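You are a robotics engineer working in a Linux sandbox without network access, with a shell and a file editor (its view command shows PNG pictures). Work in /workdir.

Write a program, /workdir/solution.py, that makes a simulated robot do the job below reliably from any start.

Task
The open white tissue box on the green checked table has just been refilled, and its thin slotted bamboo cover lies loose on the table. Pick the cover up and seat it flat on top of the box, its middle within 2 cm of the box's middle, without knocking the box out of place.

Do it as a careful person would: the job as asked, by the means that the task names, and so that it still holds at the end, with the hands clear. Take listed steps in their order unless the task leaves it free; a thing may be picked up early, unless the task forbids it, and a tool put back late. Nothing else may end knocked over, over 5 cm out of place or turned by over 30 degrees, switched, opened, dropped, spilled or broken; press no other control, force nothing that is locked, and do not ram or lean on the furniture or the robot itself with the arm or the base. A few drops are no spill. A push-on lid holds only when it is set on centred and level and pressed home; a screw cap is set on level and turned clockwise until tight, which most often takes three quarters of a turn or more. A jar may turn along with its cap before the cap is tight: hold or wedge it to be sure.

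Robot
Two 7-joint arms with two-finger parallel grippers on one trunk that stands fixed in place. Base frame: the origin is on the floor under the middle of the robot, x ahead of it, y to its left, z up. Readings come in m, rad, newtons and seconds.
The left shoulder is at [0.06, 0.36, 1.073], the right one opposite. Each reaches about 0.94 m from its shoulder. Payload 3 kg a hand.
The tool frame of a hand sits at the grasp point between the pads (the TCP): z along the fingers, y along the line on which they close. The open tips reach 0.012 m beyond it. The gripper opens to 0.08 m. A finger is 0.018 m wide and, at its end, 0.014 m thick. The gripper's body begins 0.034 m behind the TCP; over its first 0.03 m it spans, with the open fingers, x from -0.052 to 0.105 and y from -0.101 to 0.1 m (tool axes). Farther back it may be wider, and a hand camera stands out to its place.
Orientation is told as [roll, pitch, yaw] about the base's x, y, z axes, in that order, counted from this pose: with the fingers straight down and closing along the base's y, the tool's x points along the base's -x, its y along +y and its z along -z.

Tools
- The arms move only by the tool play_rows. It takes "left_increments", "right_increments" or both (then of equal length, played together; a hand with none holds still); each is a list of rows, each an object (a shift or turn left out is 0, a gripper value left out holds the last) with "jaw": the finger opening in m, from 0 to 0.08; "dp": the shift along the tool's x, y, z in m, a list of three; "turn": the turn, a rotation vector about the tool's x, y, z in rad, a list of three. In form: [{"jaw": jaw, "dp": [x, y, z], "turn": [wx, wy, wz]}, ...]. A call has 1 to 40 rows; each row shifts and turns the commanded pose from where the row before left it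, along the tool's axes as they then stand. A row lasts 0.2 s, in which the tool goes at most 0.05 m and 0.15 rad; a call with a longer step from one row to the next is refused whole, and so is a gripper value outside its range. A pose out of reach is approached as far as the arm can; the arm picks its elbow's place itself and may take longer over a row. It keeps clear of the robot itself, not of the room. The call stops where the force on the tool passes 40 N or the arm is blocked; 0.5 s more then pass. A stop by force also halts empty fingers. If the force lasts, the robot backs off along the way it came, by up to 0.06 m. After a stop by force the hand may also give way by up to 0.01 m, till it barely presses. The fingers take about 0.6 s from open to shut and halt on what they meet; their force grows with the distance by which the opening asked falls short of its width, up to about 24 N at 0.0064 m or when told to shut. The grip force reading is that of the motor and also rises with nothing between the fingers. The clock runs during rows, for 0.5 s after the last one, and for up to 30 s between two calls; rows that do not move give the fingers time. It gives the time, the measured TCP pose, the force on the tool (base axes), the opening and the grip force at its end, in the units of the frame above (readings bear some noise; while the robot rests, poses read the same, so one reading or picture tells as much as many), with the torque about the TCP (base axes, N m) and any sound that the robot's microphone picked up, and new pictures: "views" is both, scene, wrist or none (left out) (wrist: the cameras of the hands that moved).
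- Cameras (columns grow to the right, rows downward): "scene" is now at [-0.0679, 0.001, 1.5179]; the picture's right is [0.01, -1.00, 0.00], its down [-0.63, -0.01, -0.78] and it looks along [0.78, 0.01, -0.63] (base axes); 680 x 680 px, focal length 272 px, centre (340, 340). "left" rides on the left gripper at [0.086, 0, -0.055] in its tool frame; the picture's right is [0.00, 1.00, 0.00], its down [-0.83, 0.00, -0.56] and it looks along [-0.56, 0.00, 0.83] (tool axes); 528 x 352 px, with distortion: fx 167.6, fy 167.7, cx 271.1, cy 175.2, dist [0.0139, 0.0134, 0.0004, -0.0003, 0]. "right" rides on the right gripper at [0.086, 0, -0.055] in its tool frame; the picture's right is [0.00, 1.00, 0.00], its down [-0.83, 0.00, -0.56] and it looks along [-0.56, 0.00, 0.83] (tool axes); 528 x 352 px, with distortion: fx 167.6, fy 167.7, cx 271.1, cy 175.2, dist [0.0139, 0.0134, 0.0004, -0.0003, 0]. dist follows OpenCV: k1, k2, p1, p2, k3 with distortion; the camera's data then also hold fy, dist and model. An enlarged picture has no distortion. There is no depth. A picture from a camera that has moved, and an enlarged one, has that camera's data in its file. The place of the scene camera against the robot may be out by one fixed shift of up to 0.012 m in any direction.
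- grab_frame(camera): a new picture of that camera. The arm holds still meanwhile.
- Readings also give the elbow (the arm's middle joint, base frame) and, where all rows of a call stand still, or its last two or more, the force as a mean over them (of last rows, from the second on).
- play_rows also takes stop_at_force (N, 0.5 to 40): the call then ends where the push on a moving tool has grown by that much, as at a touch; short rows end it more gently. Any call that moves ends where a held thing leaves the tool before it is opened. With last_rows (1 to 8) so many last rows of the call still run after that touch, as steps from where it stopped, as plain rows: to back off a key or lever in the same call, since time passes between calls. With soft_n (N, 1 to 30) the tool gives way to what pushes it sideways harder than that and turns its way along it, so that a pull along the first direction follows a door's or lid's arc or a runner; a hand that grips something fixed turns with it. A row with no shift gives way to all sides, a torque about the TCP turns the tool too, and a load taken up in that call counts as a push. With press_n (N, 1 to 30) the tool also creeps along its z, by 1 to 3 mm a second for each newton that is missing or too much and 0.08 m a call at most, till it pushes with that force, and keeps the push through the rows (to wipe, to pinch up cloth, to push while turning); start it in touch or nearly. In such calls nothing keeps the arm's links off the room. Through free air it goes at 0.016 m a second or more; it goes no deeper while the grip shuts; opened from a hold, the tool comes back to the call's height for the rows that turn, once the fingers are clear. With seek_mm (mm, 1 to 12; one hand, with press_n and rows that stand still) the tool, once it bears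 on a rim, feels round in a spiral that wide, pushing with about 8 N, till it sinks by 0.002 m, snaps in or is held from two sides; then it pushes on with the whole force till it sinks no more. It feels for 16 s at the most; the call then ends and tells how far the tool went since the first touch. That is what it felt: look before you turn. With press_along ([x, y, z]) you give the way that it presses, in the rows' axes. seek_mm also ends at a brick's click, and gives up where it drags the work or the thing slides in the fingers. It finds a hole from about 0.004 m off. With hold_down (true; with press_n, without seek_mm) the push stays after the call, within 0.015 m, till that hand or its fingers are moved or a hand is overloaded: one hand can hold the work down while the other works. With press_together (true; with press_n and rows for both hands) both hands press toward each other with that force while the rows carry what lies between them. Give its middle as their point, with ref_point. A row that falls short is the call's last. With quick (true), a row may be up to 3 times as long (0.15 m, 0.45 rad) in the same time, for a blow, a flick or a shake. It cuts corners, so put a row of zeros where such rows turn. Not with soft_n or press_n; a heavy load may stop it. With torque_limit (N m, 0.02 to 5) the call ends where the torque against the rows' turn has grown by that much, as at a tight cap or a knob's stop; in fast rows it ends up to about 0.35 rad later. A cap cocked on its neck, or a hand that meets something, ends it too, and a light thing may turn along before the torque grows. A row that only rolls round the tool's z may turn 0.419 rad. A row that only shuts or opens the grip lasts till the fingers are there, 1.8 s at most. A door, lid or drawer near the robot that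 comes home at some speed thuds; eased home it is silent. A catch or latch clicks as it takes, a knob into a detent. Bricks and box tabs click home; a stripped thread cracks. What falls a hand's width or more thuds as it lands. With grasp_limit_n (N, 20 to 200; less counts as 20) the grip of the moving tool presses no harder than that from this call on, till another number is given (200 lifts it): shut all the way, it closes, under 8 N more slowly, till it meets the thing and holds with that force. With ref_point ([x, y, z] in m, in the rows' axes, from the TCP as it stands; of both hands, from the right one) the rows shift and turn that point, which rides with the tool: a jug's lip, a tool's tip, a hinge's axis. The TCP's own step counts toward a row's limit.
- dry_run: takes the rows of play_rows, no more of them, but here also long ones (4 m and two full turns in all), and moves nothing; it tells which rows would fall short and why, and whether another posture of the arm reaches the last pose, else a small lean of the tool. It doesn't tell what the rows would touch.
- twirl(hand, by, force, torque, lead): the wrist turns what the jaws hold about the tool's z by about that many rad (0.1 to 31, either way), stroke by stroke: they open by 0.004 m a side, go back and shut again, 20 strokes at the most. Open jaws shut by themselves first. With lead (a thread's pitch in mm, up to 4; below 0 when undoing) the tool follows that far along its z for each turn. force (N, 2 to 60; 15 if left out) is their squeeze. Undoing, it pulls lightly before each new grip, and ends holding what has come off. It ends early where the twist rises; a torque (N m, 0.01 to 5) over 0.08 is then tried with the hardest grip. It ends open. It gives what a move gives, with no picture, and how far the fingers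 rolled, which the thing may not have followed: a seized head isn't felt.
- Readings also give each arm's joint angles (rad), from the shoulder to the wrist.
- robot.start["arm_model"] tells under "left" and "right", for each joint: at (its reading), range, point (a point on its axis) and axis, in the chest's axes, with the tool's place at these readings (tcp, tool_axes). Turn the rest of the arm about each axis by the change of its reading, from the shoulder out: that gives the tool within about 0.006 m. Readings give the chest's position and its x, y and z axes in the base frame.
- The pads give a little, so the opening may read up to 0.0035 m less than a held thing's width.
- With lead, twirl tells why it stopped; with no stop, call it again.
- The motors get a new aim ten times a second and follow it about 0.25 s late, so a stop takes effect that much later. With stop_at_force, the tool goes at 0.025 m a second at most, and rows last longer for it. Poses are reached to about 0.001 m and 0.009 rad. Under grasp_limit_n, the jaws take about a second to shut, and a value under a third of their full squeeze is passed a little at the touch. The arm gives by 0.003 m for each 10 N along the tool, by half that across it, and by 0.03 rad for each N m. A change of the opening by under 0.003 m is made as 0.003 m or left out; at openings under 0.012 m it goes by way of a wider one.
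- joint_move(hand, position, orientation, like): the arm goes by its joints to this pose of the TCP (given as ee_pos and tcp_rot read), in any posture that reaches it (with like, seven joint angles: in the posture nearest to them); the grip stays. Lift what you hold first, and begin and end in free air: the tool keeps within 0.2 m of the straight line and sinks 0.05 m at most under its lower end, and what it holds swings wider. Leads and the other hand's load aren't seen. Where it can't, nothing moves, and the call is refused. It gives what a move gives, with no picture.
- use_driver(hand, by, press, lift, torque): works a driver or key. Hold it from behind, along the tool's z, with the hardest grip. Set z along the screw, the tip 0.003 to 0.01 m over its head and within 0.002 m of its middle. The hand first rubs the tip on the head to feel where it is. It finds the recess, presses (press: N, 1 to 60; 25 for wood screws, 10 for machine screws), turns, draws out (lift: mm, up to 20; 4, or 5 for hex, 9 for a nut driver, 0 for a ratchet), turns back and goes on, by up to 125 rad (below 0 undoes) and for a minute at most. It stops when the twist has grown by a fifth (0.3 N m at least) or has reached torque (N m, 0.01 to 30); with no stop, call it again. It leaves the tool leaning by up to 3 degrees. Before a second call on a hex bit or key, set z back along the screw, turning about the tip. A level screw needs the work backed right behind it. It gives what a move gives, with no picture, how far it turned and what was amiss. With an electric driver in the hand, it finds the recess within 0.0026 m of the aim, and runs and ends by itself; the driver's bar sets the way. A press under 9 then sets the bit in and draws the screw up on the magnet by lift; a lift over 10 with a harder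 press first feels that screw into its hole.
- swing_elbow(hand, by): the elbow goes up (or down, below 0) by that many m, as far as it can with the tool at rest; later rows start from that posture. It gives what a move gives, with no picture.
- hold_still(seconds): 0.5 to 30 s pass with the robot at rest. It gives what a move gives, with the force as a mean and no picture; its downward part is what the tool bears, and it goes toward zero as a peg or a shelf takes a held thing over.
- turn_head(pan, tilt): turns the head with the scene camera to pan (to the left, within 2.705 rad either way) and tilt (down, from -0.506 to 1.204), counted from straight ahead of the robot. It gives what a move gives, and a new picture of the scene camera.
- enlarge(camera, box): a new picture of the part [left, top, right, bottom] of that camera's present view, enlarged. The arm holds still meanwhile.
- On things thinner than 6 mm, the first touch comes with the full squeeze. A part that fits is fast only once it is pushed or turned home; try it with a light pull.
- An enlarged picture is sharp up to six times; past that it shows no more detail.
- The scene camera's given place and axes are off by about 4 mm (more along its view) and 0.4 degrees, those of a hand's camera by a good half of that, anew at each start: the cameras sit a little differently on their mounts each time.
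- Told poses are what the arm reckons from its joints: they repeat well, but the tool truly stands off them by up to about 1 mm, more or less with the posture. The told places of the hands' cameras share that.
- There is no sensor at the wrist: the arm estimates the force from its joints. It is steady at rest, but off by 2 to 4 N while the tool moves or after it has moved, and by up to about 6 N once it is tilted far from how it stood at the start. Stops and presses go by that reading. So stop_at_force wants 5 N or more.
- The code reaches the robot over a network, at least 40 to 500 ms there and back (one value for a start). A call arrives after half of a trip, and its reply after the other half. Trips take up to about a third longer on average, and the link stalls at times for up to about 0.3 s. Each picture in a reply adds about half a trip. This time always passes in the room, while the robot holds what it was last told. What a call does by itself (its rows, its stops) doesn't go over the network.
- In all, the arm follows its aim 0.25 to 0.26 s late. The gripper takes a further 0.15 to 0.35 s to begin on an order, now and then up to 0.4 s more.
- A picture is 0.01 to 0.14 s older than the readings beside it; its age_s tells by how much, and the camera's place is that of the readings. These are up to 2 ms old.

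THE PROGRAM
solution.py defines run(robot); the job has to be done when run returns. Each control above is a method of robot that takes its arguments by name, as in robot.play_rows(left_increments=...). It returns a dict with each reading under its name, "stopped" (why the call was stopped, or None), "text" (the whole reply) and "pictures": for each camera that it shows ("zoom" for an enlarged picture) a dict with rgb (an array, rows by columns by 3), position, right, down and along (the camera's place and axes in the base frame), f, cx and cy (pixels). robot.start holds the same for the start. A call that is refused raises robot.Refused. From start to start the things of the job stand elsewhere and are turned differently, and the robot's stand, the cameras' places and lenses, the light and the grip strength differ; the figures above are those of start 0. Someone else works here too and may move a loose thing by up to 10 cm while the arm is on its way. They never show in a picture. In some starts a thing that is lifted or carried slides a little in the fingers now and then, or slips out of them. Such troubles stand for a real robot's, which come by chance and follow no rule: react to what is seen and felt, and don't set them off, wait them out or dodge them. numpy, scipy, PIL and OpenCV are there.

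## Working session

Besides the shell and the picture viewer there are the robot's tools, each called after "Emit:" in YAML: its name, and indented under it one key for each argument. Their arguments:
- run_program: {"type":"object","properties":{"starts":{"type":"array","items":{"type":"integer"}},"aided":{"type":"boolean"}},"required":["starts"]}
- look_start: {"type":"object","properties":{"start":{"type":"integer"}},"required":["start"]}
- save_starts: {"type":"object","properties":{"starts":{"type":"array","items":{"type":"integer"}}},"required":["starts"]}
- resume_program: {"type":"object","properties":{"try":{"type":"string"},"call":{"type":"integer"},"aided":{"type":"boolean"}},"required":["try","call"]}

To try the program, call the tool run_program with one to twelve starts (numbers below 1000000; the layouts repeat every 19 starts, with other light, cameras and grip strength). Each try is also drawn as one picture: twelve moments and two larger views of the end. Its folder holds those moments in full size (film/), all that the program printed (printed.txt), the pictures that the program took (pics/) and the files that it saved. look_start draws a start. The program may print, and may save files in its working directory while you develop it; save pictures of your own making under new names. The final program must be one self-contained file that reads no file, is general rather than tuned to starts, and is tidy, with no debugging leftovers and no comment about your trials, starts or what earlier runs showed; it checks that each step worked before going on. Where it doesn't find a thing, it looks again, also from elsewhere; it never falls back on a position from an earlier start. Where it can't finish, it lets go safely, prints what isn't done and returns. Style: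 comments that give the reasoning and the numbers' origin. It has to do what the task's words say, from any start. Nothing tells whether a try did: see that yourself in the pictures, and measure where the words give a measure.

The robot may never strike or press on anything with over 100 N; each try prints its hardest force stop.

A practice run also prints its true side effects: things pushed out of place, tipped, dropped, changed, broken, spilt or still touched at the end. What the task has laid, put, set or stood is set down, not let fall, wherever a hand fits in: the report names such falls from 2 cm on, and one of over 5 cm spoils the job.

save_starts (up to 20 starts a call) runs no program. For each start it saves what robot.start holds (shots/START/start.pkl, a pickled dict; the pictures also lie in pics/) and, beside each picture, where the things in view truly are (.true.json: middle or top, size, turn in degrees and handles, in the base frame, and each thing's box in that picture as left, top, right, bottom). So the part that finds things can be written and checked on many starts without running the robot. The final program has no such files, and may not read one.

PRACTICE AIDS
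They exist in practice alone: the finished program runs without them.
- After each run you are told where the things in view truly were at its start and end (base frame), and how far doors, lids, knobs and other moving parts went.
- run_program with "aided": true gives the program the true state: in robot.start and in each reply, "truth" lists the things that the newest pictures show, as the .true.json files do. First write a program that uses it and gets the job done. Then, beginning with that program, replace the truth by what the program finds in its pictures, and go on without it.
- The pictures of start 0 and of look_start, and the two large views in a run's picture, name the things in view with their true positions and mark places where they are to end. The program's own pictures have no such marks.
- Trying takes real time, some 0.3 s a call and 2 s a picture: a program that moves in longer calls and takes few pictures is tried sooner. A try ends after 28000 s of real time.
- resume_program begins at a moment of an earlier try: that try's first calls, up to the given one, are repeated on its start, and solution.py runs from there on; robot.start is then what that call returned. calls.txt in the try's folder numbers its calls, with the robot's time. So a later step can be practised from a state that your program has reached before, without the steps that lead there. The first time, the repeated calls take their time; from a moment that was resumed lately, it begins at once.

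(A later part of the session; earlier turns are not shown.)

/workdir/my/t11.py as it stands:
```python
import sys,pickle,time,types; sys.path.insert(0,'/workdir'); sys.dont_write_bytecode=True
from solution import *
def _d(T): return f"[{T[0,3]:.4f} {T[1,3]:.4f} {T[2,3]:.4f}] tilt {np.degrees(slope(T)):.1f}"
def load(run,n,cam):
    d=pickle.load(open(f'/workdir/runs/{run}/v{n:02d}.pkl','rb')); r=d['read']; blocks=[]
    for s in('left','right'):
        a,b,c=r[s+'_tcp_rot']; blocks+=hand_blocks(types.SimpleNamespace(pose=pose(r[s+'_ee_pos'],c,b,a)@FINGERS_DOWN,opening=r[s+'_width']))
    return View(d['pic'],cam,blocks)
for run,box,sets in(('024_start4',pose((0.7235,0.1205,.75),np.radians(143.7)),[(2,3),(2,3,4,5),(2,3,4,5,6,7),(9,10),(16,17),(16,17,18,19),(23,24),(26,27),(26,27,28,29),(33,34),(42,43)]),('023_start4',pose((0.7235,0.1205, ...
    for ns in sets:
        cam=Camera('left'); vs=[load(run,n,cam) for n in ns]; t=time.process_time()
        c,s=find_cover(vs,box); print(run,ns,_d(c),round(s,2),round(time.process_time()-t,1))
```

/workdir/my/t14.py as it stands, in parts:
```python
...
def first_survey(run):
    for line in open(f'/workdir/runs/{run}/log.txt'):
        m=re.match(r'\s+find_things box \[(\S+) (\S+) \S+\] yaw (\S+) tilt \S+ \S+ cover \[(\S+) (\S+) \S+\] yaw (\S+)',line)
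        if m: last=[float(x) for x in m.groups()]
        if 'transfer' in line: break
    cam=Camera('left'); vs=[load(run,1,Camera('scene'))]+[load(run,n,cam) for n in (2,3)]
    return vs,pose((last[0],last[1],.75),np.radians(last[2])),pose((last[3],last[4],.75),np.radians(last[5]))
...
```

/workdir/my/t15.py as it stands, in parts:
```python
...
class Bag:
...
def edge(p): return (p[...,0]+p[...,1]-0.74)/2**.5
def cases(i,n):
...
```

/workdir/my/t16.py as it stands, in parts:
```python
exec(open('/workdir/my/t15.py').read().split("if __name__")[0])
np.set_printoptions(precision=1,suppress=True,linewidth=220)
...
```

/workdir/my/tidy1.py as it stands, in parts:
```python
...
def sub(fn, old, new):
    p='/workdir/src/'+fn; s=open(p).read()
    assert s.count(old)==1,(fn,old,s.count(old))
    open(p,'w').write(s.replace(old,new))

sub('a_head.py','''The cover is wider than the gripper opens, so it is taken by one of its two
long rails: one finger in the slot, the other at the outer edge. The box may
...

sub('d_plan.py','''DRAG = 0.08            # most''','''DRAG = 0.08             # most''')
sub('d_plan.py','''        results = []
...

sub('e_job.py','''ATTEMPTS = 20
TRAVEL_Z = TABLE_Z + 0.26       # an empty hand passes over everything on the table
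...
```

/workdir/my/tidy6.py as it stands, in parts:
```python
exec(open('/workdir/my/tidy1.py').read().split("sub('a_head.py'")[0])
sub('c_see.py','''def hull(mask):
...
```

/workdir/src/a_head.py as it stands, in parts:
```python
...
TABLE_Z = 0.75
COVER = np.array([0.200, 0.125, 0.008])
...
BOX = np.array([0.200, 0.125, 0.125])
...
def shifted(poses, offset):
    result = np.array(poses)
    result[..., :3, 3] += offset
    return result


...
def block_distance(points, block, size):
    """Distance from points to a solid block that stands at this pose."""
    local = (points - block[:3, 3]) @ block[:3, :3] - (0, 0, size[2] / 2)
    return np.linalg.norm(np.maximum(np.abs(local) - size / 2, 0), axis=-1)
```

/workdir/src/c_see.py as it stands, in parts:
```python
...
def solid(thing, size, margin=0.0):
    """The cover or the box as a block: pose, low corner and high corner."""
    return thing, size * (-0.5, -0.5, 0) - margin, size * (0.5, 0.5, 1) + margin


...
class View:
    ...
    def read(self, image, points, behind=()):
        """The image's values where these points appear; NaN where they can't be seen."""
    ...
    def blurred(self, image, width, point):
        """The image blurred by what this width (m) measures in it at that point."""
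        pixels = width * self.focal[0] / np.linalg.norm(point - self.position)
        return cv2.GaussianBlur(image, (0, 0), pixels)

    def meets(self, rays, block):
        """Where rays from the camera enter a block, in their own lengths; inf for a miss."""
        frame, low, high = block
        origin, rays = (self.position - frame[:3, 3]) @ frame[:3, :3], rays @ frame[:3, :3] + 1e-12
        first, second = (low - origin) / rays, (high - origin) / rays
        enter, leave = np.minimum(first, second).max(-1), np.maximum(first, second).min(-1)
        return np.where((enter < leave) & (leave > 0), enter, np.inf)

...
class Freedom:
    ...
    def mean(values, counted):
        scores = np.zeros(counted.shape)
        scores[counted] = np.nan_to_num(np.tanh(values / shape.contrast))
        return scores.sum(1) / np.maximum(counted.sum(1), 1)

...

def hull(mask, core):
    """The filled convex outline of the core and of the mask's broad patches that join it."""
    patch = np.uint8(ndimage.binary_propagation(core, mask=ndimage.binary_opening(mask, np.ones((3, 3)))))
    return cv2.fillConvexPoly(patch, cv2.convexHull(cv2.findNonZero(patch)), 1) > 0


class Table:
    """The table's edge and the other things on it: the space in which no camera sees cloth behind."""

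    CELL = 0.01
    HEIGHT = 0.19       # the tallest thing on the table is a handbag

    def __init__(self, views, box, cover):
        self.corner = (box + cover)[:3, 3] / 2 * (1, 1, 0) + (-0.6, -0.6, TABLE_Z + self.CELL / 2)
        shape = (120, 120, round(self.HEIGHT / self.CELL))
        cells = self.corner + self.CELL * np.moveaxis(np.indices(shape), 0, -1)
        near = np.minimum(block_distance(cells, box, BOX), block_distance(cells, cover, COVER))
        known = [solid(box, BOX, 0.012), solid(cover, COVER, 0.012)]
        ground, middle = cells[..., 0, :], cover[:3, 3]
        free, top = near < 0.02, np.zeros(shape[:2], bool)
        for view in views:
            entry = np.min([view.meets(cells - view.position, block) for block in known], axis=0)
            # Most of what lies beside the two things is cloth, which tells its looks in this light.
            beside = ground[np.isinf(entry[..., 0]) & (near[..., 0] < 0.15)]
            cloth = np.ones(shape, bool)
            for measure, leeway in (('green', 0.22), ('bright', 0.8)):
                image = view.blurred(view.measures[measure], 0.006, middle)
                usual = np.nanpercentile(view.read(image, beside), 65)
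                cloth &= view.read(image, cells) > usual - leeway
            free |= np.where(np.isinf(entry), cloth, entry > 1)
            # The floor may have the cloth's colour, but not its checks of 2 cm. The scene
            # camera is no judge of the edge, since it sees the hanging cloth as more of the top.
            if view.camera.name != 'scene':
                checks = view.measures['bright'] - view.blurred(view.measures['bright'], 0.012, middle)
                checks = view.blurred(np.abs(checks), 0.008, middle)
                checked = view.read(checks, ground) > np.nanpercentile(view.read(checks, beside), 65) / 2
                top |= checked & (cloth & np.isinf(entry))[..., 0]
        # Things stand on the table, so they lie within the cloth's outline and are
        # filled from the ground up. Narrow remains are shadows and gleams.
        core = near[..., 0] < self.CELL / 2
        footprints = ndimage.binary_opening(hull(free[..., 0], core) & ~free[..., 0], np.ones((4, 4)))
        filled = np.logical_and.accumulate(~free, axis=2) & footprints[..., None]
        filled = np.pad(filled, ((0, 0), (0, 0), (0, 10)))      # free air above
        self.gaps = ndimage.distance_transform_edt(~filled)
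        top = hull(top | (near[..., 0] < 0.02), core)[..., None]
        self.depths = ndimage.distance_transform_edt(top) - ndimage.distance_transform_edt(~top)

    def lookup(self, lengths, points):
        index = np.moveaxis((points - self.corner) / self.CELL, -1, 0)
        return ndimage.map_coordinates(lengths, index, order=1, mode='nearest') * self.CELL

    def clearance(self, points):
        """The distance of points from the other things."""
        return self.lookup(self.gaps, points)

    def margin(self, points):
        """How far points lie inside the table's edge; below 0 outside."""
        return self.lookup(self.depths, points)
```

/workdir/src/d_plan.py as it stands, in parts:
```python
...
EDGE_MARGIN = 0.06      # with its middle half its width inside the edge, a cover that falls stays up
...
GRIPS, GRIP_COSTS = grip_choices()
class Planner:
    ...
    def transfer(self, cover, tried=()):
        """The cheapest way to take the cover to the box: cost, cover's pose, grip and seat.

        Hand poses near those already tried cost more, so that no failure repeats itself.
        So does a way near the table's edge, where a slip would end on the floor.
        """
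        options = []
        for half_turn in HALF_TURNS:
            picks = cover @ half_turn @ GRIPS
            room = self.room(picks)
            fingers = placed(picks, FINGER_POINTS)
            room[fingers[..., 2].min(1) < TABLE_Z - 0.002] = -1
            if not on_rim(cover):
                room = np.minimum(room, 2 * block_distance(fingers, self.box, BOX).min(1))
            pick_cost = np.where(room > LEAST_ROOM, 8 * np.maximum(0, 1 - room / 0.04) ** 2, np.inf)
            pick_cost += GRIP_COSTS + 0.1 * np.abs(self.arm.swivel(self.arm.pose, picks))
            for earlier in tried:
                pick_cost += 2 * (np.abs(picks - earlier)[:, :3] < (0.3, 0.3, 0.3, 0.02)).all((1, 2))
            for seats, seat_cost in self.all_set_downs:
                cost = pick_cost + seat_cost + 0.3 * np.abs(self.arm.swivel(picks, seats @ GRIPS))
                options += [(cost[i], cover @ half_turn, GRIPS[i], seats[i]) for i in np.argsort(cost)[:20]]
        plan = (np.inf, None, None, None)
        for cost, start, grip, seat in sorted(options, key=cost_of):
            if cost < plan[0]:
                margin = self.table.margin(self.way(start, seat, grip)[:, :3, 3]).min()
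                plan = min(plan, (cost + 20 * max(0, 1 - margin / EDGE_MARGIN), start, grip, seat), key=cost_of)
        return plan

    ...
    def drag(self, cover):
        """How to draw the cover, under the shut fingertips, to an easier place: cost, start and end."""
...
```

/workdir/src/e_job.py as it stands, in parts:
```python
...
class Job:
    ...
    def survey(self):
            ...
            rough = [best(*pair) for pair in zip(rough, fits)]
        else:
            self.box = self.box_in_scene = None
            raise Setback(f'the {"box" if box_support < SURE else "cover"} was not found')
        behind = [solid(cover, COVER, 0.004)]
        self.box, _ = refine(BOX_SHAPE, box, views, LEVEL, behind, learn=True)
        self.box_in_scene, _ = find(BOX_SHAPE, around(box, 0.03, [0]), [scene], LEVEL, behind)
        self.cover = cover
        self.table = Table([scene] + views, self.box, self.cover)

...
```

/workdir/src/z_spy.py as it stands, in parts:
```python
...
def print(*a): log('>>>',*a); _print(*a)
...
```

```bash
cd /workdir; cat > my/t20.py <<'EOF'
exec(open('/workdir/my/t14.py').read().split("if __name__")[0])
import glob
out={}
for f in sorted(glob.glob('/workdir/runs/02[0-36]_*/log.txt')+glob.glob('/workdir/runs/031_*/log.txt')):
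    run=f.split('/')[-2]; vs,box,cover=first_survey(run)
    corner=(box+cover)[:3,3]/2*(1,1,0)+(-0.6,-0.6,TABLE_Z+0.005)
    ground=corner+0.01*np.moveaxis(np.indices((120,120,1)),0,-1)[:,:,0]
    near=np.minimum(block_distance(ground,box,BOX),block_distance(ground,cover,COVER)); known=[solid(box,BOX,0.012),solid(cover,COVER,0.012)]
    m=cover[:3,3]; L=[]
    for v in vs:
        entry=np.min([v.meets(ground-v.position,b) for b in known],axis=0)
        d={k:v.read(v.blurred(v.measures[k],0.006,m),ground) for k in('green','bright')}
        c=v.measures['bright']-v.blurred(v.measures['bright'],0.012,m); d['checks']=v.read(v.blurred(np.abs(c),0.008,m),ground)
        d['raw']=v.read(v.measures['bright'],ground)
        d['open']=np.isinf(entry); L.append(d)
    out[run]=dict(ground=ground,near=near,views=L,box=box,cover=cover)
pickle.dump(out,open('/workdir/my/tops.pkl','wb'))
EOF
python my/t20.py; cat > my/t21.py <<'EOF'
import pickle,numpy as np,cv2,itertools,warnings
from scipy import ndimage
warnings.simplefilter('ignore')
D=pickle.load(open('/workdir/my/tops.pkl','rb')); n=np.array([1,1,0])/2**.5
def top(d,colour,pct,frac,k,reach):
    t=np.zeros((120,120),bool)
    for v in d['views'][1:]:
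        beside=v['open']&(d['near']<0.15); ok=v['open'].copy()
        if colour:
            for m,l in(('green',0.22),('bright',0.8)): ok&=v[m]>np.nanpercentile(v[m][beside],65)-l
        ok&=v['checks']>frac*np.nanpercentile(v['checks'][beside],pct)
        t|=ok
    t=ndimage.binary_opening(t&(d['near']<reach),np.ones((k,k)))|(d['near']<0.005)
    t=np.uint8(t); t=cv2.fillConvexPoly(t,cv2.convexHull(cv2.findNonZero(t)),1)>0
    return (ndimage.distance_transform_edt(t)-ndimage.distance_transform_edt(~t))*0.01
for colour,pct,frac,k,reach in itertools.product((1,0),(65,80),(0.5,0.7),(3,5),(0.15,1)):
    R=[];C=[]
    for run,d in D.items():
        f=top(d,colour,pct,frac,k,reach); c,b=d['cover'][:3,3],d['box'][:3,3]
        pts=c+np.outer(np.linspace(0,1,5),b-c); pts=pts-np.outer(pts@n-0.74/2**.5-0.03,n)
        look=lambda p:ndimage.map_coordinates(f,((p-d['ground'][0,0])[:,:2]/0.01).T,order=1)*100
        R.append(look(pts)); C.append(look(c[None]+0.08*np.array([[-1,1,0]])/2**.5)[0])
    R=np.array(R); print(colour,pct,frac,k,reach,'min %.1f p10 %.1f med %.1f p90 %.1f max %.1f'%(R.min(),*np.percentile(R,(10,50,90)),R.max()),'n>7:',(R.max(1)>7).sum(),'along: min %.1f p10 %.1f'%(min(C),np.percentile(C,10)))
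EOF
python my/t21.py
```

```text
1 65 0.5 3 0.15 min -2.1 p10 2.3 med 3.9 p90 11.1 max 17.4 n>7: 15 along: min 2.7 p10 2.9
1 65 0.5 3 1 min 1.6 p10 4.3 med 11.9 p90 22.1 max 42.3 n>7: 42 along: min 2.7 p10 4.2
1 65 0.5 5 0.15 min -2.9 p10 1.3 med 3.0 p90 4.9 max 14.4 n>7: 6 along: min 2.6 p10 2.7
1 65 0.5 5 1 min -2.9 p10 2.3 med 4.1 p90 13.5 max 23.9 n>7: 13 along: min 2.6 p10 2.7
1 65 0.7 3 0.15 min -3.2 p10 1.7 med 3.7 p90 9.1 max 16.2 n>7: 11 along: min 2.6 p10 2.7
1 65 0.7 3 1 min -3.2 p10 4.0 med 9.8 p90 19.1 max 25.5 n>7: 41 along: min 2.6 p10 2.8
1 65 0.7 5 0.15 min -6.2 p10 -1.0 med 2.9 p90 4.1 max 10.7 n>7: 2 along: min 2.6 p10 2.7
1 65 0.7 5 1 min -6.2 p10 1.1 med 3.8 p90 11.1 max 23.9 n>7: 11 along: min 2.6 p10 2.7
1 80 0.5 3 0.15 min -2.1 p10 2.3 med 3.8 p90 10.7 max 17.3 n>7: 13 along: min 2.7 p10 2.8
1 80 0.5 3 1 min 0.6 p10 4.3 med 10.8 p90 20.4 max 41.5 n>7: 41 along: min 2.7 p10 3.6
1 80 0.5 5 0.15 min -2.9 p10 0.6 med 3.0 p90 4.7 max 14.4 n>7: 5 along: min 2.6 p10 2.7
1 80 0.5 5 1 min -2.9 p10 1.9 med 4.1 p90 13.3 max 23.9 n>7: 13 along: min 2.6 p10 2.7
1 80 0.7 3 0.15 min -4.9 p10 1.4 med 3.4 p90 7.6 max 15.1 n>7: 11 along: min 2.6 p10 2.7
1 80 0.7 3 1 min -4.9 p10 3.2 med 8.5 p90 18.7 max 25.5 n>7: 41 along: min 2.6 p10 2.7
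1 80 0.7 5 0.15 min -7.2 p10 -1.2 med 2.7 p90 4.1 max 10.7 n>7: 1 along: min 2.6 p10 2.7
1 80 0.7 5 1 min -7.2 p10 -0.4 med 3.6 p90 9.4 max 23.9 n>7: 9 along: min 2.6 p10 2.7
0 65 0.5 3 0.15 min 3.2 p10 8.5 med 14.4 p90 16.6 max 18.6 n>7: 54 along: min 2.9 p10 9.2
0 65 0.5 3 1 min 5.1 p10 14.5 med 21.4 p90 40.2 max 57.6 n>7: 54 along: min 7.9 p10 11.2
0 65 0.5 5 0.15 min -1.6 p10 3.9 med 8.3 p90 14.4 max 17.5 n>7: 47 along: min 2.6 p10 2.7
0 65 0.5 5 1 min 0.6 p10 5.7 med 12.1 p90 22.6 max 39.3 n>7: 54 along: min 2.6 p10 3.4
0 65 0.7 3 0.15 min -2.2 p10 6.7 med 10.9 p90 15.5 max 17.7 n>7: 54 along: min 2.8 p10 3.3
0 65 0.7 3 1 min 1.8 p10 8.9 med 17.4 p90 30.5 max 47.2 n>7: 54 along: min 3.2 p10 5.7
0 65 0.7 5 0.15 min -6.2 p10 2.0 med 6.2 p90 12.5 max 17.3 n>7: 42 along: min 2.6 p10 2.7
0 65 0.7 5 1 min -4.0 p10 3.6 med 9.0 p90 19.2 max 38.0 n>7: 53 along: min 2.6 p10 2.7
0 80 0.5 3 0.15 min 0.6 p10 7.8 med 13.5 p90 16.3 max 18.2 n>7: 54 along: min 2.9 p10 6.5
0 80 0.5 3 1 min 5.1 p10 11.6 med 19.8 p90 38.9 max 56.3 n>7: 54 along: min 3.5 p10 8.7
0 80 0.5 5 0.15 min -1.6 p10 3.6 med 7.1 p90 13.4 max 17.4 n>7: 44 along: min 2.6 p10 2.7
0 80 0.5 5 1 min 0.6 p10 4.4 med 9.9 p90 19.9 max 38.0 n>7: 54 along: min 2.6 p10 2.8
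0 80 0.7 3 0.15 min -4.9 p10 4.4 med 9.0 p90 14.7 max 17.5 n>7: 52 along: min 2.6 p10 2.8
0 80 0.7 3 1 min -4.0 p10 6.9 med 14.9 p90 25.1 max 44.2 n>7: 54 along: min 2.6 p10 2.9
0 80 0.7 5 0.15 min -6.2 p10 1.2 med 4.7 p90 11.7 max 15.8 n>7: 35 along: min 2.6 p10 2.7
0 80 0.7 5 1 min -4.0 p10 3.4 med 8.6 p90 18.6 max 38.0 n>7: 52 along: min 2.6 p10 2.7
```

```bash
cd /workdir; cat > my/t22.py <<'EOF'
import pickle,numpy as np,cv2,itertools,warnings
from scipy import ndimage
warnings.simplefilter('ignore')
D=pickle.load(open('/workdir/my/tops.pkl','rb')); n=np.array([1,1,0])/2**.5
def top(d,which):
    t=d['near']<0.02
    for v in d['views'][:which]:
        beside=v['open']&(d['near']<0.15); ok=v['open'].copy()
        for m,l in(('green',0.22),('bright',0.8)): ok&=v[m]>np.nanpercentile(v[m][beside],65)-l
        t=t|ok
    t=np.uint8(ndimage.binary_propagation(d['near']<0.005,mask=ndimage.binary_opening(t,np.ones((3,3)))))
    t=cv2.fillConvexPoly(t,cv2.convexHull(cv2.findNonZero(t)),1)>0
    return (ndimage.distance_transform_edt(t)-ndimage.distance_transform_edt(~t))*0.01
for which in(1,3):
    R=[]
    for run,d in D.items():
        f=top(d,which); c,b=d['cover'][:3,3],d['box'][:3,3]
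        pts=c+np.outer(np.linspace(0,1,5),b-c); pts=pts-np.outer(pts@n-0.74/2**.5,n)
        look=lambda p:ndimage.map_coordinates(f,((p-d['ground'][0,0])[:,:2]/0.01).T,order=1)*100
        R.append(look(pts))
    R=np.array(R); print(which,np.sort(R.min(1)).round(),np.sort(R.max(1)).round())
EOF
python my/t22.py; grep -H "drag .*cost" runs/*/log.txt | cut -c1-170 | tail -40
```

```text
1 [12. 13. 15. 15. 15. 15. 15. 15. 15. 15. 15. 15. 15. 15. 15. 16. 16. 16.
 16. 16. 16. 16. 16. 16. 16. 16. 16. 16. 16. 16. 16. 16. 16. 16. 16. 16.
 16. 16. 16. 16. 16. 17. 17. 17. 17. 17. 17. 17. 17. 17. 17. 18. 18. 19.] [12. 13. 15. 15. 15. 15. 15. 15. 15. 15. 15. 16. 16. 16. 16. 16. 16. 16.
 16. 16. 16. 16. 16. 16. 16. 16. 16. 16. 16. 16. 16. 16. 17. 17. 17. 17.
 17. 17. 17. 17. 17. 17. 17. 17. 17. 17. 17. 17. 17. 18. 18. 18. 18. 23.]
3 [12. 15. 15. 15. 15. 15. 15. 15. 15. 15. 16. 16. 16. 16. 16. 16. 16. 16.
 16. 16. 16. 16. 16. 16. 16. 17. 17. 17. 17. 18. 18. 18. 18. 18. 19. 19.
 19. 19. 19. 20. 20. 21. 21. 22. 23. 23. 24. 24. 24. 26. 31. 33. 34. 41.] [12. 15. 15. 15. 15. 15. 16. 16. 16. 16. 16. 16. 16. 16. 16. 16. 16. 16.
 16. 16. 16. 17. 17. 17. 17. 17. 18. 18. 18. 19. 19. 20. 20. 21. 21. 21.
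 21. 22. 22. 22. 22. 23. 23. 24. 24. 24. 25. 26. 27. 28. 48. 48. 50. 52.]
runs/015_start11/log.txt:     drag left cost 18.9 [0.8663 0.2344 0.7724] yaw -8.9 tilt 20.0 -> [0.7970 0.2744 0.7724] yaw -8.9 tilt 20.0
runs/020_start40/log.txt:     drag left cost 42.2 [0.5973 0.2507 0.7700] yaw -11.5 tilt 0.0 -> [0.5173 0.2507 0.7700] yaw -11.5 tilt 0.0
runs/020_start40/log.txt:     drag right cost 27.1 [0.6785 0.1722 0.7714] yaw 40.7 tilt 10.0 -> [0.6385 0.1029 0.7714] yaw 40.7 tilt 10.0
runs/021_start59/log.txt:     drag left cost 42.2 [0.5955 0.2491 0.7700] yaw -11.7 tilt 0.0 -> [0.5155 0.2491 0.7700] yaw -11.7 tilt 0.0
runs/021_start59/log.txt:     drag right cost 27.1 [0.6748 0.1689 0.7724] yaw 40.7 tilt 20.0 -> [0.6348 0.0996 0.7724] yaw 40.7 tilt 20.0
runs/023_start11/log.txt:     drag left cost 46.7 [0.8129 0.1443 0.8698] yaw -16.0 tilt 20.0 -> [0.7729 0.2136 0.8698] yaw -16.0 tilt 20.0
runs/023_start4/log.txt:     drag left cost 45.2 [0.7503 0.1956 0.8681] yaw -13.4 tilt 0.0 -> [0.7103 0.2649 0.8681] yaw -13.4 tilt 0.0
runs/023_start4/log.txt:     drag left cost 45.3 [0.7504 0.1960 0.8660] yaw -13.4 tilt 0.0 -> [0.7104 0.2653 0.8660] yaw -13.4 tilt 0.0
runs/025_start11/log.txt:     drag left cost 19.5 [0.8574 0.2065 0.7724] yaw -10.9 tilt 20.0 -> [0.8174 0.2758 0.7724] yaw -10.9 tilt 20.0
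runs/028_start30/log.txt:     drag left cost 22.2 [0.7972 0.1529 0.8783] yaw -44.4 tilt 20.0 -> [0.7572 0.2222 0.8783] yaw -44.4 tilt 20.0
runs/029_start4/log.txt:     drag left cost 45.6 [0.7561 0.1958 0.8870] yaw 144.3 tilt 0.0 -> [0.7161 0.2651 0.8870] yaw 144.3 tilt 0.0
runs/030_start11/log.txt:     drag left cost 46.7 [0.8185 0.1474 0.8888] yaw -38.9 tilt 20.0 -> [0.7785 0.2166 0.8888] yaw -38.9 tilt 20.0
```

```bash
cd /workdir; cp solution.py my/sol_tidy6.py; python - <<'EOF'
p='/workdir/src/c_see.py'; s=open(p).read()
a=s.index('def hull(mask, core):'); b=s.index('    def lookup(self, lengths, points):')
s=s[:a]+'''class Table:
    """The table's edge, and the other things on it: the space in which no camera sees cloth behind."""

    CELL = 0.01
    HEIGHT = 0.19       # the tallest thing on the table is a handbag
    SKIRT = 0.16        # to the scene camera, the cloth that hangs down looks like this much more table

    def __init__(self, scene, views, box, cover):
        self.corner = (box + cover)[:3, 3] / 2 * (1, 1, 0) + (-0.6, -0.6, TABLE_Z + self.CELL / 2)
        shape = (120, 120, round(self.HEIGHT / self.CELL))
        cells = self.corner + self.CELL * np.moveaxis(np.indices(shape), 0, -1)
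        near = np.minimum(block_distance(cells, box, BOX), block_distance(cells, cover, COVER))
        known = [solid(box, BOX, 0.012), solid(cover, COVER, 0.012)]

        def seen_free(view):
            entry = np.min([view.meets(cells - view.position, block) for block in known], axis=0)
            # Most of what lies beside the two things is cloth, which tells its looks in this light.
            beside = cells[..., 0, :][np.isinf(entry[..., 0]) & (near[..., 0] < 0.15)]
            cloth = np.ones(shape, bool)
            for measure, leeway in (('green', 0.22), ('bright', 0.8)):
                image = view.blurred(view.measures[measure], 0.006, cover[:3, 3])
                usual = np.nanpercentile(view.read(image, beside), 65)
                cloth &= view.read(image, cells) > usual - leeway
            return np.where(np.isinf(entry), cloth, entry > 1) | (near < 0.02)

        # The cloth's outline is the convex hull of the broad patches that join the two things.
        free = seen_free(scene)
        broad = ndimage.binary_opening(free[..., 0], np.ones((3, 3)))
        patch = np.uint8(ndimage.binary_propagation(near[..., 0] < 0.02, mask=broad))
        top = cv2.fillConvexPoly(patch, cv2.convexHull(cv2.findNonZero(patch)), 1) > 0
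        self.depths = ndimage.distance_transform_edt(top[..., None])
        for view in views:
            free |= seen_free(view)
        # Things stand on the table, so they lie within that outline and are filled
        # from the ground up. Narrow remains are shadows and gleams.
        footprints = ndimage.binary_opening(top & ~free[..., 0], np.ones((4, 4)))
        filled = np.logical_and.accumulate(~free, axis=2) & footprints[..., None]
        filled = np.pad(filled, ((0, 0), (0, 0), (0, 10)))      # free air above
        self.gaps = ndimage.distance_transform_edt(~filled)

'''+s[b:]
s=s.replace("return self.lookup(self.depths, points)","return self.lookup(self.depths, points) - self.SKIRT")
open(p,'w').write(s)
exec(open('/workdir/my/tidy1.py').read().split("sub('a_head.py'")[0])
sub('e_job.py','Table([scene] + views, self.box','Table(scene, views, self.box')
sub('d_plan.py','''                plan = min(plan, (cost + 20 * max(0, 1 - margin / EDGE_MARGIN), start, grip, seat), key=cost_of)
''','''                cost += 20 * max(0, 1 - margin / EDGE_MARGIN)
                plan = min(plan, (cost, start, grip, seat), key=cost_of)
''')
sub('d_plan.py','''                options += [(cost[i], cover @ half_turn, GRIPS[i], seats[i]) for i in np.argsort(cost)[:20]]
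''','''                options += zip(cost, itertools.repeat(cover @ half_turn), GRIPS, seats)
''')
EOF
./build.sh; cat build.sh; cat > my/t23.py <<'EOF'
exec(open('/workdir/my/t14.py').read().split("if __name__")[0])
import glob
old={}; exec(''.join(open(f'/workdir/my/src_before_tidy/{f}.py').read()+'\n' for f in('a_head','b_arm','c_see')),old)
np.set_printoptions(precision=1,suppress=True,linewidth=220,sign=' ')
n=np.array([1,1,0])/2**.5
for f in sorted(glob.glob('/workdir/runs/02[0-36]_*/log.txt')+glob.glob('/workdir/runs/031_*/log.txt'))[int(sys.argv[1])::2]:
    run=f.split('/')[-2]; vs,box,cover=first_survey(run); tb=Table(vs[0],vs[1:],box,cover); cl=old['Clutter'](vs,box,cover)
    cells=tb.corner+0.01*np.moveaxis(np.indices((120,120,29)),0,-1)
    near=np.minimum(block_distance(cells,box,BOX),block_distance(cells,cover,COVER))<0.15
    d=(np.minimum(tb.gaps*0.01,0.04)-np.minimum(cl.field,0.04))[near]*100
    pts=np.array([cover[:3,3],box[:3,3]])
    print(run,'margins',tb.margin(pts)*100,'true',100*(pts@n-0.74/2**.5),'clearance new-old: min %.1f max %.1f share>1cm %.3f'%(d.min(),d.max(),(d>1).mean()),flush=True)
EOF
(python my/t23.py 0 > my/o0.txt 2>&1 & python my/t23.py 1 > my/o1.txt 2>&1; wait); sort my/o0.txt my/o1.txt
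```

```text
#!/bin/sh
cd /workdir; cat src/a_head.py src/b_arm.py src/c_see.py src/d_plan.py src/e_job.py "$@" > solution.py; python3 -m py_compile solution.py && rm -rf __pycache__
020_start38 margins [  8.   11.5] true [  7.8  10.8] clearance new-old: min 0.0 max 4.0 share>1cm 0.005
020_start39 margins [ 16.8  10.6] true [ 18.   11.7] clearance new-old: min 0.0 max 4.0 share>1cm 0.005
020_start40 margins [ 12.2   8. ] true [ 11.3   7.3] clearance new-old: min 0.0 max 4.0 share>1cm 0.006
020_start41 margins [ 12.5   9.6] true [ 12.9   9.5] clearance new-old: min 0.0 max 1.2 share>1cm 0.000
020_start42 margins [ 20.4   6.7] true [ 23.4   8. ] clearance new-old: min 0.0 max 0.0 share>1cm 0.000
020_start43 margins [ 15.    5.9] true [ 16.6   6.7] clearance new-old: min 0.0 max 0.0 share>1cm 0.000
020_start44 margins [ 11.1  13.3] true [ 15.1  12.9] clearance new-old: min 0.0 max 2.6 share>1cm 0.001
020_start45 margins [ 21.6   5.8] true [ 22.4   6.7] clearance new-old: min 0.0 max 4.0 share>1cm 0.015
020_start46 margins [ 15.8   6.7] true [ 15.9   6.1] clearance new-old: min 0.0 max 0.0 share>1cm 0.000
020_start47 margins [ 15.6   8. ] true [ 21.9   7.8] clearance new-old: min 0.0 max 0.0 share>1cm 0.000
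020_start48 margins [ 14.1   8.4] true [ 27.6   8.8] clearance new-old: min 0.0 max 0.9 share>1cm 0.000
020_start49 margins [ 17.7   6.4] true [ 25.7   6.8] clearance new-old: min 0.0 max 4.0 share>1cm 0.007
021_start50 margins [  8.5  16.1] true [  7.4  14.9] clearance new-old: min 0.0 max 0.0 share>1cm 0.000
021_start51 margins [  8.9  10. ] true [ 11.8  12.9] clearance new-old: min 0.0 max 4.0 share>1cm 0.002
021_start52 margins [ 17.9  10. ] true [ 22.6   9.6] clearance new-old: min 0.0 max 2.6 share>1cm 0.002
021_start53 margins [ 8.7  9.6] true [ 8.7  8.9] clearance new-old: min 0.0 max 2.6 share>1cm 0.001
021_start54 margins [ 14.9  15.3] true [ 15.7  16.2] clearance new-old: min 0.0 max 0.0 share>1cm 0.000
021_start55 margins [  6.8  10.7] true [ 5.2  9.2] clearance new-old: min 0.0 max 0.0 share>1cm 0.000
021_start56 margins [ 11.9   5.4] true [ 11.5   5.3] clearance new-old: min 0.0 max 0.0 share>1cm 0.000
021_start59 margins [ 10.    6.1] true [ 11.1   7.2] clearance new-old: min 0.0 max 0.0 share>1cm 0.000
021_start61 margins [ 20.1   6.7] true [ 22.7   7.3] clearance new-old: min 0.0 max 0.0 share>1cm 0.000
021_start64 margins [ 18.8   7.2] true [ 22.6   6.8] clearance new-old: min 0.0 max 4.0 share>1cm 0.005
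021_start68 margins [ 19.1   7.1] true [ 25.6   6.7] clearance new-old: min 0.0 max 0.0 share>1cm 0.000
021_start78 margins [ 10.8   6.7] true [ 11.1   7.1] clearance new-old: min 0.0 max 0.0 share>1cm 0.000
022_start0 margins [  8.7  12.4] true [  8.1  11.1] clearance new-old: min 0.0 max 2.6 share>1cm 0.001
022_start1 margins [ 18.1  12.8] true [ 18.2  12.1] clearance new-old: min 0.0 max 1.2 share>1cm 0.000
022_start12 margins [  7.   14.7] true [  7.1  14.8] clearance new-old: min 0.0 max 0.0 share>1cm 0.000
022_start14 margins [ 16.1   9.3] true [ 22.1   9. ] clearance new-old: min 0.0 max 0.0 share>1cm 0.000
022_start3 margins [ 12.    8.6] true [ 12.6   9.3] clearance new-old: min 0.0 max 0.0 share>1cm 0.000
022_start8 margins [ 15.    5.3] true [ 15.8   6.1] clearance new-old: min 0.0 max 1.0 share>1cm 0.000
023_start11 margins [ 17.8   6.5] true [ 24.9   6.2] clearance new-old: min 0.0 max 4.0 share>1cm 0.013
023_start16 margins [ 13.2  15.9] true [ 15.9  16.1] clearance new-old: min 0.0 max 0.0 share>1cm 0.000
023_start17 margins [ 6.   9.7] true [ 5.3  9.4] clearance new-old: min 0.0 max 0.0 share>1cm 0.000
023_start2 margins [ 10.7   6.8] true [ 11.    7.1] clearance new-old: min 0.0 max 0.0 share>1cm 0.000
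023_start4 margins [ 21.2   6.3] true [ 22.8   7.3] clearance new-old: min 0.0 max 0.0 share>1cm 0.000
023_start5 margins [ 15.    7.3] true [ 16.4   6.5] clearance new-old: min 0.0 max 0.0 share>1cm 0.000
023_start7 margins [ 19.5   8.7] true [ 22.6   6.9] clearance new-old: min 0.0 max 0.0 share>1cm 0.000
023_start9 margins [ 16.3   7.4] true [ 21.8   7.9] clearance new-old: min 0.0 max 0.0 share>1cm 0.000
026_start10 margins [ 15.3   8.9] true [ 28.    9.1] clearance new-old: min 0.0 max 0.0 share>1cm 0.000
026_start13 margins [ 7.6  8.5] true [ 11.6  12.5] clearance new-old: min 0.0 max 0.0 share>1cm 0.000
026_start15 margins [ 15.6  11.7] true [ 8.5  8.5] clearance new-old: min 0.0 max 0.0 share>1cm 0.000
026_start18 margins [ 11.8   5.4] true [ 11.5   5.2] clearance new-old: min 0.0 max 0.0 share>1cm 0.000
026_start20 margins [ 18.1  13.4] true [ 18.2  12. ] clearance new-old: min 0.0 max 3.0 share>1cm 0.001
026_start23 margins [ 17.3   8.7] true [ 23.1   7.6] clearance new-old: min 0.0 max 3.0 share>1cm 0.002
026_start26 margins [ 19.9   7.9] true [ 22.4   6.6] clearance new-old: min 0.0 max 4.0 share>1cm 0.005
026_start30 margins [ 18.3   7.1] true [ 25.2   6.3] clearance new-old: min 0.0 max 4.0 share>1cm 0.008
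026_start31 margins [  7.7  15.5] true [  7.5  15.3] clearance new-old: min 0.0 max 0.0 share>1cm 0.000
026_start6 margins [ 12.8  14.7] true [ 15.1  12.9] clearance new-old: min 0.0 max 0.0 share>1cm 0.000
031_start19 margins [  8.1  11.6] true [  7.9  10.7] clearance new-old: min 0.0 max 3.0 share>1cm 0.003
031_start21 margins [ 10.8   6. ] true [ 11.6   7.5] clearance new-old: min 0.0 max 0.0 share>1cm 0.000
031_start24 margins [ 16.2   6.6] true [ 16.7   6.8] clearance new-old: min 0.0 max 0.0 share>1cm 0.000
031_start26 margins [ 19.9   7.9] true [ 22.4   6.6] clearance new-old: min 0.0 max 4.0 share>1cm 0.005
031_start31 margins [  7.7  15.5] true [  7.5  15.3] clearance new-old: min 0.0 max 0.0 share>1cm 0.000
031_start35 margins [ 16.5  17.4] true [ 16.   16.4] clearance new-old: min 0.0 max 0.0 share>1cm 0.000
```

```bash
cd /workdir; python - <<'EOF'
exec(open('/workdir/my/tidy1.py').read().split("sub('a_head.py'")[0])
sub('c_see.py','''        # The cloth's outline is the convex hull of the broad patches that join the two things.
        free = seen_free(scene)
        broad = ndimage.binary_opening(free[..., 0], np.ones((3, 3)))
        patch = np.uint8(ndimage.binary_propagation(near[..., 0] < 0.02, mask=broad))
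        top = cv2.fillConvexPoly(patch, cv2.convexHull(cv2.findNonZero(patch)), 1) > 0
        self.depths = ndimage.distance_transform_edt(top[..., None])
        for view in views:
            free |= seen_free(view)
        # Things stand on the table, so they lie within that outline and are filled
        # from the ground up. Narrow remains are shadows and gleams.
        footprints = ndimage.binary_opening(top & ~free[..., 0], np.ones((4, 4)))
''','''        def cloth_outline(free):
            """The convex hull of the broad patches of cloth that join the two things."""
            broad = ndimage.binary_opening(free[..., 0], np.ones((3, 3)))
            patch = np.uint8(ndimage.binary_propagation(near[..., 0] < 0.02, mask=broad))
            return cv2.fillConvexPoly(patch, cv2.convexHull(cv2.findNonZero(patch)), 1) > 0

        # Only the scene camera sees the whole edge, and tells the floor from the cloth.
        free = seen_free(scene)
        self.depths = ndimage.distance_transform_edt(cloth_outline(free)[..., None])
        for view in views:
            free |= seen_free(view)
        # Things stand on the table, so they lie within the cloth's outline and are
        # filled from the ground up. Narrow remains are shadows and gleams.
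        footprints = ndimage.binary_opening(cloth_outline(free) & ~free[..., 0], np.ones((4, 4)))
''')
EOF
./build.sh; (python my/t23.py 0 > my/o0.txt 2>&1 & python my/t23.py 1 > my/o1.txt 2>&1; wait); sort my/o0.txt my/o1.txt | grep -v "min 0.0 max 0.0"; cat my/t15.py; grep -v "^  v" runs/020_start40/log.txt | cut -c1-170 | head -50
```

```text
import sys,pickle,time,types; sys.path.insert(0,'my'); sys.path.insert(0,'/workdir'); sys.dont_write_bytecode=True
from solution import *
import glob,json
def truth(i):
    t={}
    for f in glob.glob(f'/workdir/shots/{i}/**/*.true.json',recursive=True):
        d=json.load(open(f)); d=d if isinstance(d,list) else d.get('things',d)
        for o in d: t[o['name']]=o
    return t
def P(o): return pose([*o['centre'][:2],.75],np.radians(o['yaw']))
class Bag:
    def __init__(s,o): s.p=P(o); s.size=np.array(o['size'])
    def distance(s,pts): return block_distance(pts,s.p,s.size-[0.06,0.06,0.03])-0.03
    def inside(s,pts): return np.maximum((pts[...,0]+pts[...,1]-0.74)/2**.5,0)
    def over_table(s,pts): return s.inside(pts)>0
def edge(p): return (p[...,0]+p[...,1]-0.74)/2**.5
def cases(i,n):
    st=pickle.load(open(f'/workdir/shots/{i}/start.pkl','rb')); t=truth(i); box=P(t['tissue box']); c0=P(t['bamboo tissue box cover']); bag=Bag(t['leather handbag'])
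    arms=[Arm(types.SimpleNamespace(start=st),s) for s in('left','right')]; pls=[Planner(a,box,bag) for a in arms]
    rng=np.random.default_rng(i); covers=[c0]
    while len(covers)<n:
        a=rng.uniform(0,7); c=shifted(c0@pose(yaw=rng.uniform(-.5,.5) if len(covers)%2 else rng.uniform(-1.6,1.6)),rng.uniform(.04,.1)*np.array([np.cos(a),np.sin(a),0])+(len(covers)%2==0)*0.4*(box-c0)[:3,3])
        rim=placed(c,COVER_RIM)
        if pls[0].clearance(rim).min()>0.003 and edge(c[:3,3])>0.04: covers.append(c)
    return pls,covers
if __name__=='__main__':
  for i in range(int(sys.argv[1]),19,2):
    pls,covers=cases(i,7); out=[]
    for c in covers:
        cost,cv,g,seat,arm=min([(*p.transfer(c),p.arm) for p in pls],key=lambda p:p[0])
        if cv is None: out.append('   none    '); continue
        top=arm.within_reach(raised(cv@g,0.17)); goal=arm.within_reach(raised(seat@g,HOVER),LEAST_SPARE)
        way=arm.path(top,goal,0.025)@np.linalg.inv(g)
        out.append(f"{arm.side[0]}{np.degrees(arm.swivel(top,goal)):4.0f} {edge(way[:,:3,3]).min()*100:4.1f}/{min(edge(cv[:3,3]),edge(seat[:3,3]))*100:4.1f}")
    print(f'{i:2d}',' | '.join(out),flush=True)
     track [0.9156 -0.0729 0.7500] yaw 129.8 tilt 0.0 0.93
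     find_things box [0.9156 -0.0729 0.7500] yaw 129.8 tilt 0.0 0.93 cover [0.6459 0.2604 0.7500] yaw 134.3 tilt 0.0 1.00
     track [0.9239 -0.0806 0.7500] yaw 130.2 tilt 0.0 0.95
     find_things box [0.9239 -0.0806 0.7500] yaw 130.2 tilt 0.0 0.95 cover [0.6464 0.2540 0.7500] yaw 135.1 tilt 0.0 1.00
     transfer left none
     transfer right none
     transfer left none
     transfer left none
     transfer left none
     transfer left none
     transfer left none
     transfer left none
     transfer left none
     transfer left none
     transfer left none
     drag left cost 42.2 [0.5973 0.2507 0.7700] yaw -11.5 tilt 0.0 -> [0.5173 0.2507 0.7700] yaw -11.5 tilt 0.0
     transfer right none
     transfer right cost 11.9 tip [0.03  0.038] lean -30 off [0.    0.035]
     transfer right cost 10.4 tip [-0.075  0.001] lean 20 off [0.    0.025]
     transfer right cost 10.4 tip [-0.075  0.001] lean 20 off [0.    0.025]
     transfer right cost 10.4 tip [-0.075  0.001] lean 20 off [0.    0.025]
     transfer right none
     drag right cost 27.1 [0.6785 0.1722 0.7714] yaw 40.7 tilt 10.0 -> [0.6385 0.1029 0.7714] yaw 40.7 tilt 10.0
     set_jaws 0.0000 -> 0.0
     track [0.6431 0.2527 0.7500] yaw 135.1 tilt 0.0 0.86
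   stop: stopped in row 7 (right hand): the force on the tool changed by as much as was asked; the commanded pose now lies on the row's line, as far along as t
     feel 6 N, ended [0.3 0.3 6.5] from goal
     track [0.9157 -0.0729 0.7500] yaw 129.7 tilt 0.0 0.92
     find_things box [0.9157 -0.0729 0.7500] yaw 129.7 tilt 0.0 0.92 cover [0.6082 0.1903 0.7500] yaw 132.9 tilt 0.0 1.00
     track [0.9214 -0.0783 0.7500] yaw 129.7 tilt 0.0 0.93
     find_things box [0.9214 -0.0783 0.7500] yaw 129.8 tilt 0.0 0.93 cover [0.6072 0.1875 0.7500] yaw 133.4 tilt 0.0 1.00
     transfer left cost 13.5 tip [-0.03  -0.038] lean 20 off [0.07 0.  ]
     transfer right cost 10.0 tip [-0.075  0.001] lean 20 off [-0.    0.02]
     set_jaws 0.0615 -> 0.0613
     track [0.6066 0.1850 0.7500] yaw -46.1 tilt 0.0 1.00
     track [0.6062 0.1844 0.7500] yaw -45.9 tilt 0.0 0.99
   stop: stopped in row 9 (right hand): the force on the tool changed by as much as was asked; the commanded pose now lies on the row's line, as far along as t
     feel 6 N, ended [0.5 0.7 3.6] from goal
     track [0.6057 0.1835 0.7500] yaw -45.7 tilt 0.0 0.99
     set_jaws 0.0000 -> 0.0494
   stop: stopped in row 5 (right hand): the held thing left the tool; the commanded pose is now the measured one
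>>> Setback: a move of the right arm ended early (stopped in row 5 (right hand): the held thing left the tool; the commanded pose is now the measured one).
     track [0.9158 -0.0731 0.7500] yaw 129.8 tilt 0.0 0.92
     find_things box [0.9158 -0.0731 0.7500] yaw 129.8 tilt 0.0 0.92 cover [0.6072 0.1896 0.7500] yaw 133.2 tilt 0.0 1.00
     track [0.9209 -0.0783 0.7500] yaw 129.4 tilt 0.0 0.92
     find_things box [0.9209 -0.0783 0.7500] yaw 129.4 tilt 0.0 0.92 cover [0.6057 0.1869 0.7500] yaw 133.4 tilt 0.0 1.00
     transfer left cost 13.5 tip [-0.03  -0.038] lean 20 off [0.07 0.  ]
     transfer right cost 10.3 tip [ 0.075 -0.001] lean -20 off [-0.    0.02]
     set_jaws 0.0615 -> 0.0618
     track [0.6117 0.1879 0.7500] yaw 133.7 tilt 0.0 1.00
```

```bash
cd /workdir; cat > my/t24.py <<'EOF'
exec(open('/workdir/my/t15.py').read().split("if __name__")[0])
Bag.clearance=Bag.distance; BIAS=0
Bag.margin=lambda s,p:edge(p)+BIAS
def sim(pls,c):
    out=''
    for step in range(5):
        cost,cv,g,seat,p=min([(*p.transfer(c),p) for p in pls],key=lambda p:p[0])
        if cv is not None:
            way=p.way(cv,seat,g); short=np.linalg.norm((seat-p.box)[:2,3])
            return out+f"{p.arm.side[0]} c{cost:4.1f} s{short*100:.0f} m{edge(way[:,:3,3]).min()*100:4.1f}/{edge(cv[:3,3])*100:4.1f}"
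        cost,a,b,p=min([(*p.drag(c),p) for p in pls],key=lambda p:p[0])
        if a is None: return out+'STUCK'
        c=shifted(c,(b-a)[:3,3]); out+=f"D{p.arm.side[0]}({c[0,3]:.2f},{c[1,3]:.2f}) "
    return out+'LOOP'
if __name__=='__main__':
  for i in range(int(sys.argv[1]),19,2):
    pls,covers=cases(i,7); print(f'{i:2d}',' | '.join(sim(pls,c) for c in covers),flush=True)
EOF
export OMP_NUM_THREADS=1 OPENBLAS_NUM_THREADS=1; time (python my/t24.py 0 > my/o0.txt 2>&1 & python my/t24.py 1 > my/o1.txt 2>&1; wait); sort -n my/o0.txt my/o1.txt
```

```text
 0 l c 3.9 s0 m 8.1/ 8.1 | l c 7.1 s0 m 4.4/ 4.4 | l c 1.9 s0 m11.0/15.8 | l c 3.9 s0 m 6.8/15.9 | l c 1.2 s0 m 8.4/ 8.4 | l c 1.4 s0 m11.0/13.2 | l c 3.7 s0 m10.7/17.8
 1 l c 3.3 s0 m12.1/18.2 | l c 3.3 s0 m12.1/24.1 | l c 3.1 s1 m12.1/21.7 | l c 3.5 s1 m12.1/25.0 | l c 3.2 s0 m12.1/19.7 | l c 4.2 s0 m12.1/17.6 | l c 3.3 s1 m12.1/24.3
 2 l c17.2 s7 m 7.8/11.4 | l c17.2 s7 m 7.8/19.7 | l c14.1 s7 m 7.8/14.6 | l c13.6 s7 m 7.6/ 7.6 | r c14.4 s2 m 4.9/ 5.7 | r c16.2 s2 m 4.3/ 4.3 | l c13.9 s7 m 7.5/ 7.5
 3 l c 0.8 s0 m 9.3/12.6 | l c 0.9 s0 m 9.3/21.2 | l c 6.9 s0 m 4.7/ 4.7 | l c 3.2 s0 m 5.5/ 5.5 | l c 0.9 s0 m 9.3/18.4 | l c 2.0 s0 m 6.4/ 7.4 | l c 1.3 s0 m 9.2/ 9.2
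 4 l c 2.3 s0 m 7.5/22.9 | l c 2.1 s0 m 7.5/31.7 | l c 3.3 s0 m 7.5/22.9 | STUCK | l c 0.1 s0 m 7.5/24.1 | l c 1.2 s0 m 7.5/27.2 | l c 1.2 s0 m 7.5/25.7
 5 l c 0.1 s0 m 6.6/16.5 | l c 0.3 s0 m 6.6/18.7 | l c 3.3 s0 m 6.6/10.4 | l c 0.2 s0 m 6.6/21.9 | l c 0.7 s0 m 6.6/ 6.6 | l c 0.2 s0 m 6.6/18.4 | l c 0.3 s0 m 6.6/18.2
 6 l c 1.0 s0 m13.0/15.0 | l c 1.1 s0 m 8.9/ 8.9 | l c 1.5 s0 m12.2/12.2 | l c 1.0 s0 m 9.3/ 9.3 | l c 0.6 s0 m13.0/23.3 | l c 0.8 s0 m13.0/21.7 | l c 0.8 s0 m13.0/21.2
 7 l c 1.3 s0 m 6.8/22.5 | l c 0.8 s0 m 6.8/29.0 | l c 3.0 s0 m 6.8/22.1 | l c 4.9 s0 m 6.8/28.1 | l c 2.2 s0 m 6.8/25.1 | l c 0.3 s0 m 6.8/23.3 | l c 3.9 s0 m 6.8/20.5
 8 l c 0.2 s0 m 6.0/15.7 | l c 0.3 s0 m 6.0/16.1 | l c 0.6 s0 m 6.0/19.6 | l c 0.3 s0 m 6.0/11.4 | l c 0.7 s0 m 6.0/12.1 | l c 0.2 s0 m 6.0/ 8.7 | l c 0.9 s0 m 6.0/15.1
 9 l c 0.9 s0 m 7.7/21.7 | l c 1.0 s0 m 7.7/26.0 | l c 1.9 s0 m 7.7/17.6 | l c 1.8 s0 m 7.7/21.5 | l c 1.0 s0 m 7.7/14.5 | l c 1.0 s0 m 7.7/21.9 | l c 1.8 s0 m 7.7/20.9
10 l c 0.2 s0 m 8.9/27.6 | l c 0.7 s0 m 8.9/35.9 | l c 1.0 s0 m 8.9/24.8 | l c 3.6 s0 m 8.9/23.5 | l c 0.5 s0 m 8.9/28.9 | l c 0.3 s0 m 8.9/33.8 | l c 0.4 s0 m 8.9/23.3
11 l c 2.8 s0 m 6.3/25.1 | l c 3.6 s0 m 6.3/32.7 | STUCK | STUCK | l c 1.8 s0 m 6.3/23.1 | l c 1.4 s0 m 6.3/24.5 | Dl(0.86,0.25) l c 2.3 s0 m 6.3/26.0
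12 l c 5.9 s0 m 7.3/ 7.3 | l c 8.4 s2 m10.2/10.2 | l c 4.0 s0 m14.5/14.5 | l c 4.2 s0 m14.7/14.7 | l c 4.1 s0 m15.0/17.3 | l c 4.2 s0 m11.1/11.1 | l c 4.0 s0 m13.9/13.9
13 l c 0.9 s0 m11.8/11.8 | l c 0.7 s0 m12.7/16.5 | l c 1.1 s0 m12.7/17.0 | l c 2.2 s0 m12.7/20.6 | l c 0.6 s0 m 9.9/ 9.9 | l c 0.6 s0 m12.7/12.9 | l c 0.6 s0 m12.7/18.1
14 l c 2.6 s0 m 9.4/22.4 | l c 2.7 s0 m 9.4/25.0 | l c 3.1 s0 m 9.4/12.8 | l c 2.5 s0 m 9.4/17.1 | l c11.7 s4 m 6.0/23.7 | l c 2.6 s0 m 9.4/26.8 | l c 2.3 s0 m 9.4/25.4
15 l c 0.5 s0 m 8.6/ 8.6 | l c 3.9 s0 m 4.9/ 4.9 | l c 0.1 s0 m 8.3/ 8.3 | l c 0.2 s0 m 8.6/14.1 | l c 3.0 s0 m 6.9/ 7.9 | l c 0.1 s0 m 8.6/11.9 | l c 0.6 s0 m 8.6/16.5
16 l c 1.5 s0 m16.1/16.1 | l c 1.5 s0 m11.5/11.5 | l c 4.3 s0 m15.8/15.9 | l c 3.6 s0 m15.9/18.5 | l c 1.7 s0 m15.9/25.5 | l c 1.6 s0 m16.4/21.0 | l c 1.4 s0 m12.3/12.3
17 l c 4.3 s0 m 5.2/ 5.2 | l c 1.8 s0 m 9.1/11.2 | l c 1.9 s0 m 9.1/14.2 | l c 6.4 s0 m 4.6/ 4.6 | l c 2.2 s0 m 7.9/ 7.9 | l c 2.5 s0 m 9.0/ 9.0 | l c 1.8 s0 m 9.1/14.0
18 l c 5.7 s1 m 5.4/11.6 | r c 4.1 s0 m 5.4/ 9.2 | l c 5.6 s1 m 5.4/ 6.9 | l c 4.9 s1 m 5.4/16.1 | l c 4.9 s1 m 5.4/16.1 | l c 4.9 s1 m 5.4/ 8.6 | l c 5.5 s1 m 5.4/ 8.5
real	0m15.546s
user	0m30.552s
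sys	0m0.100s
```

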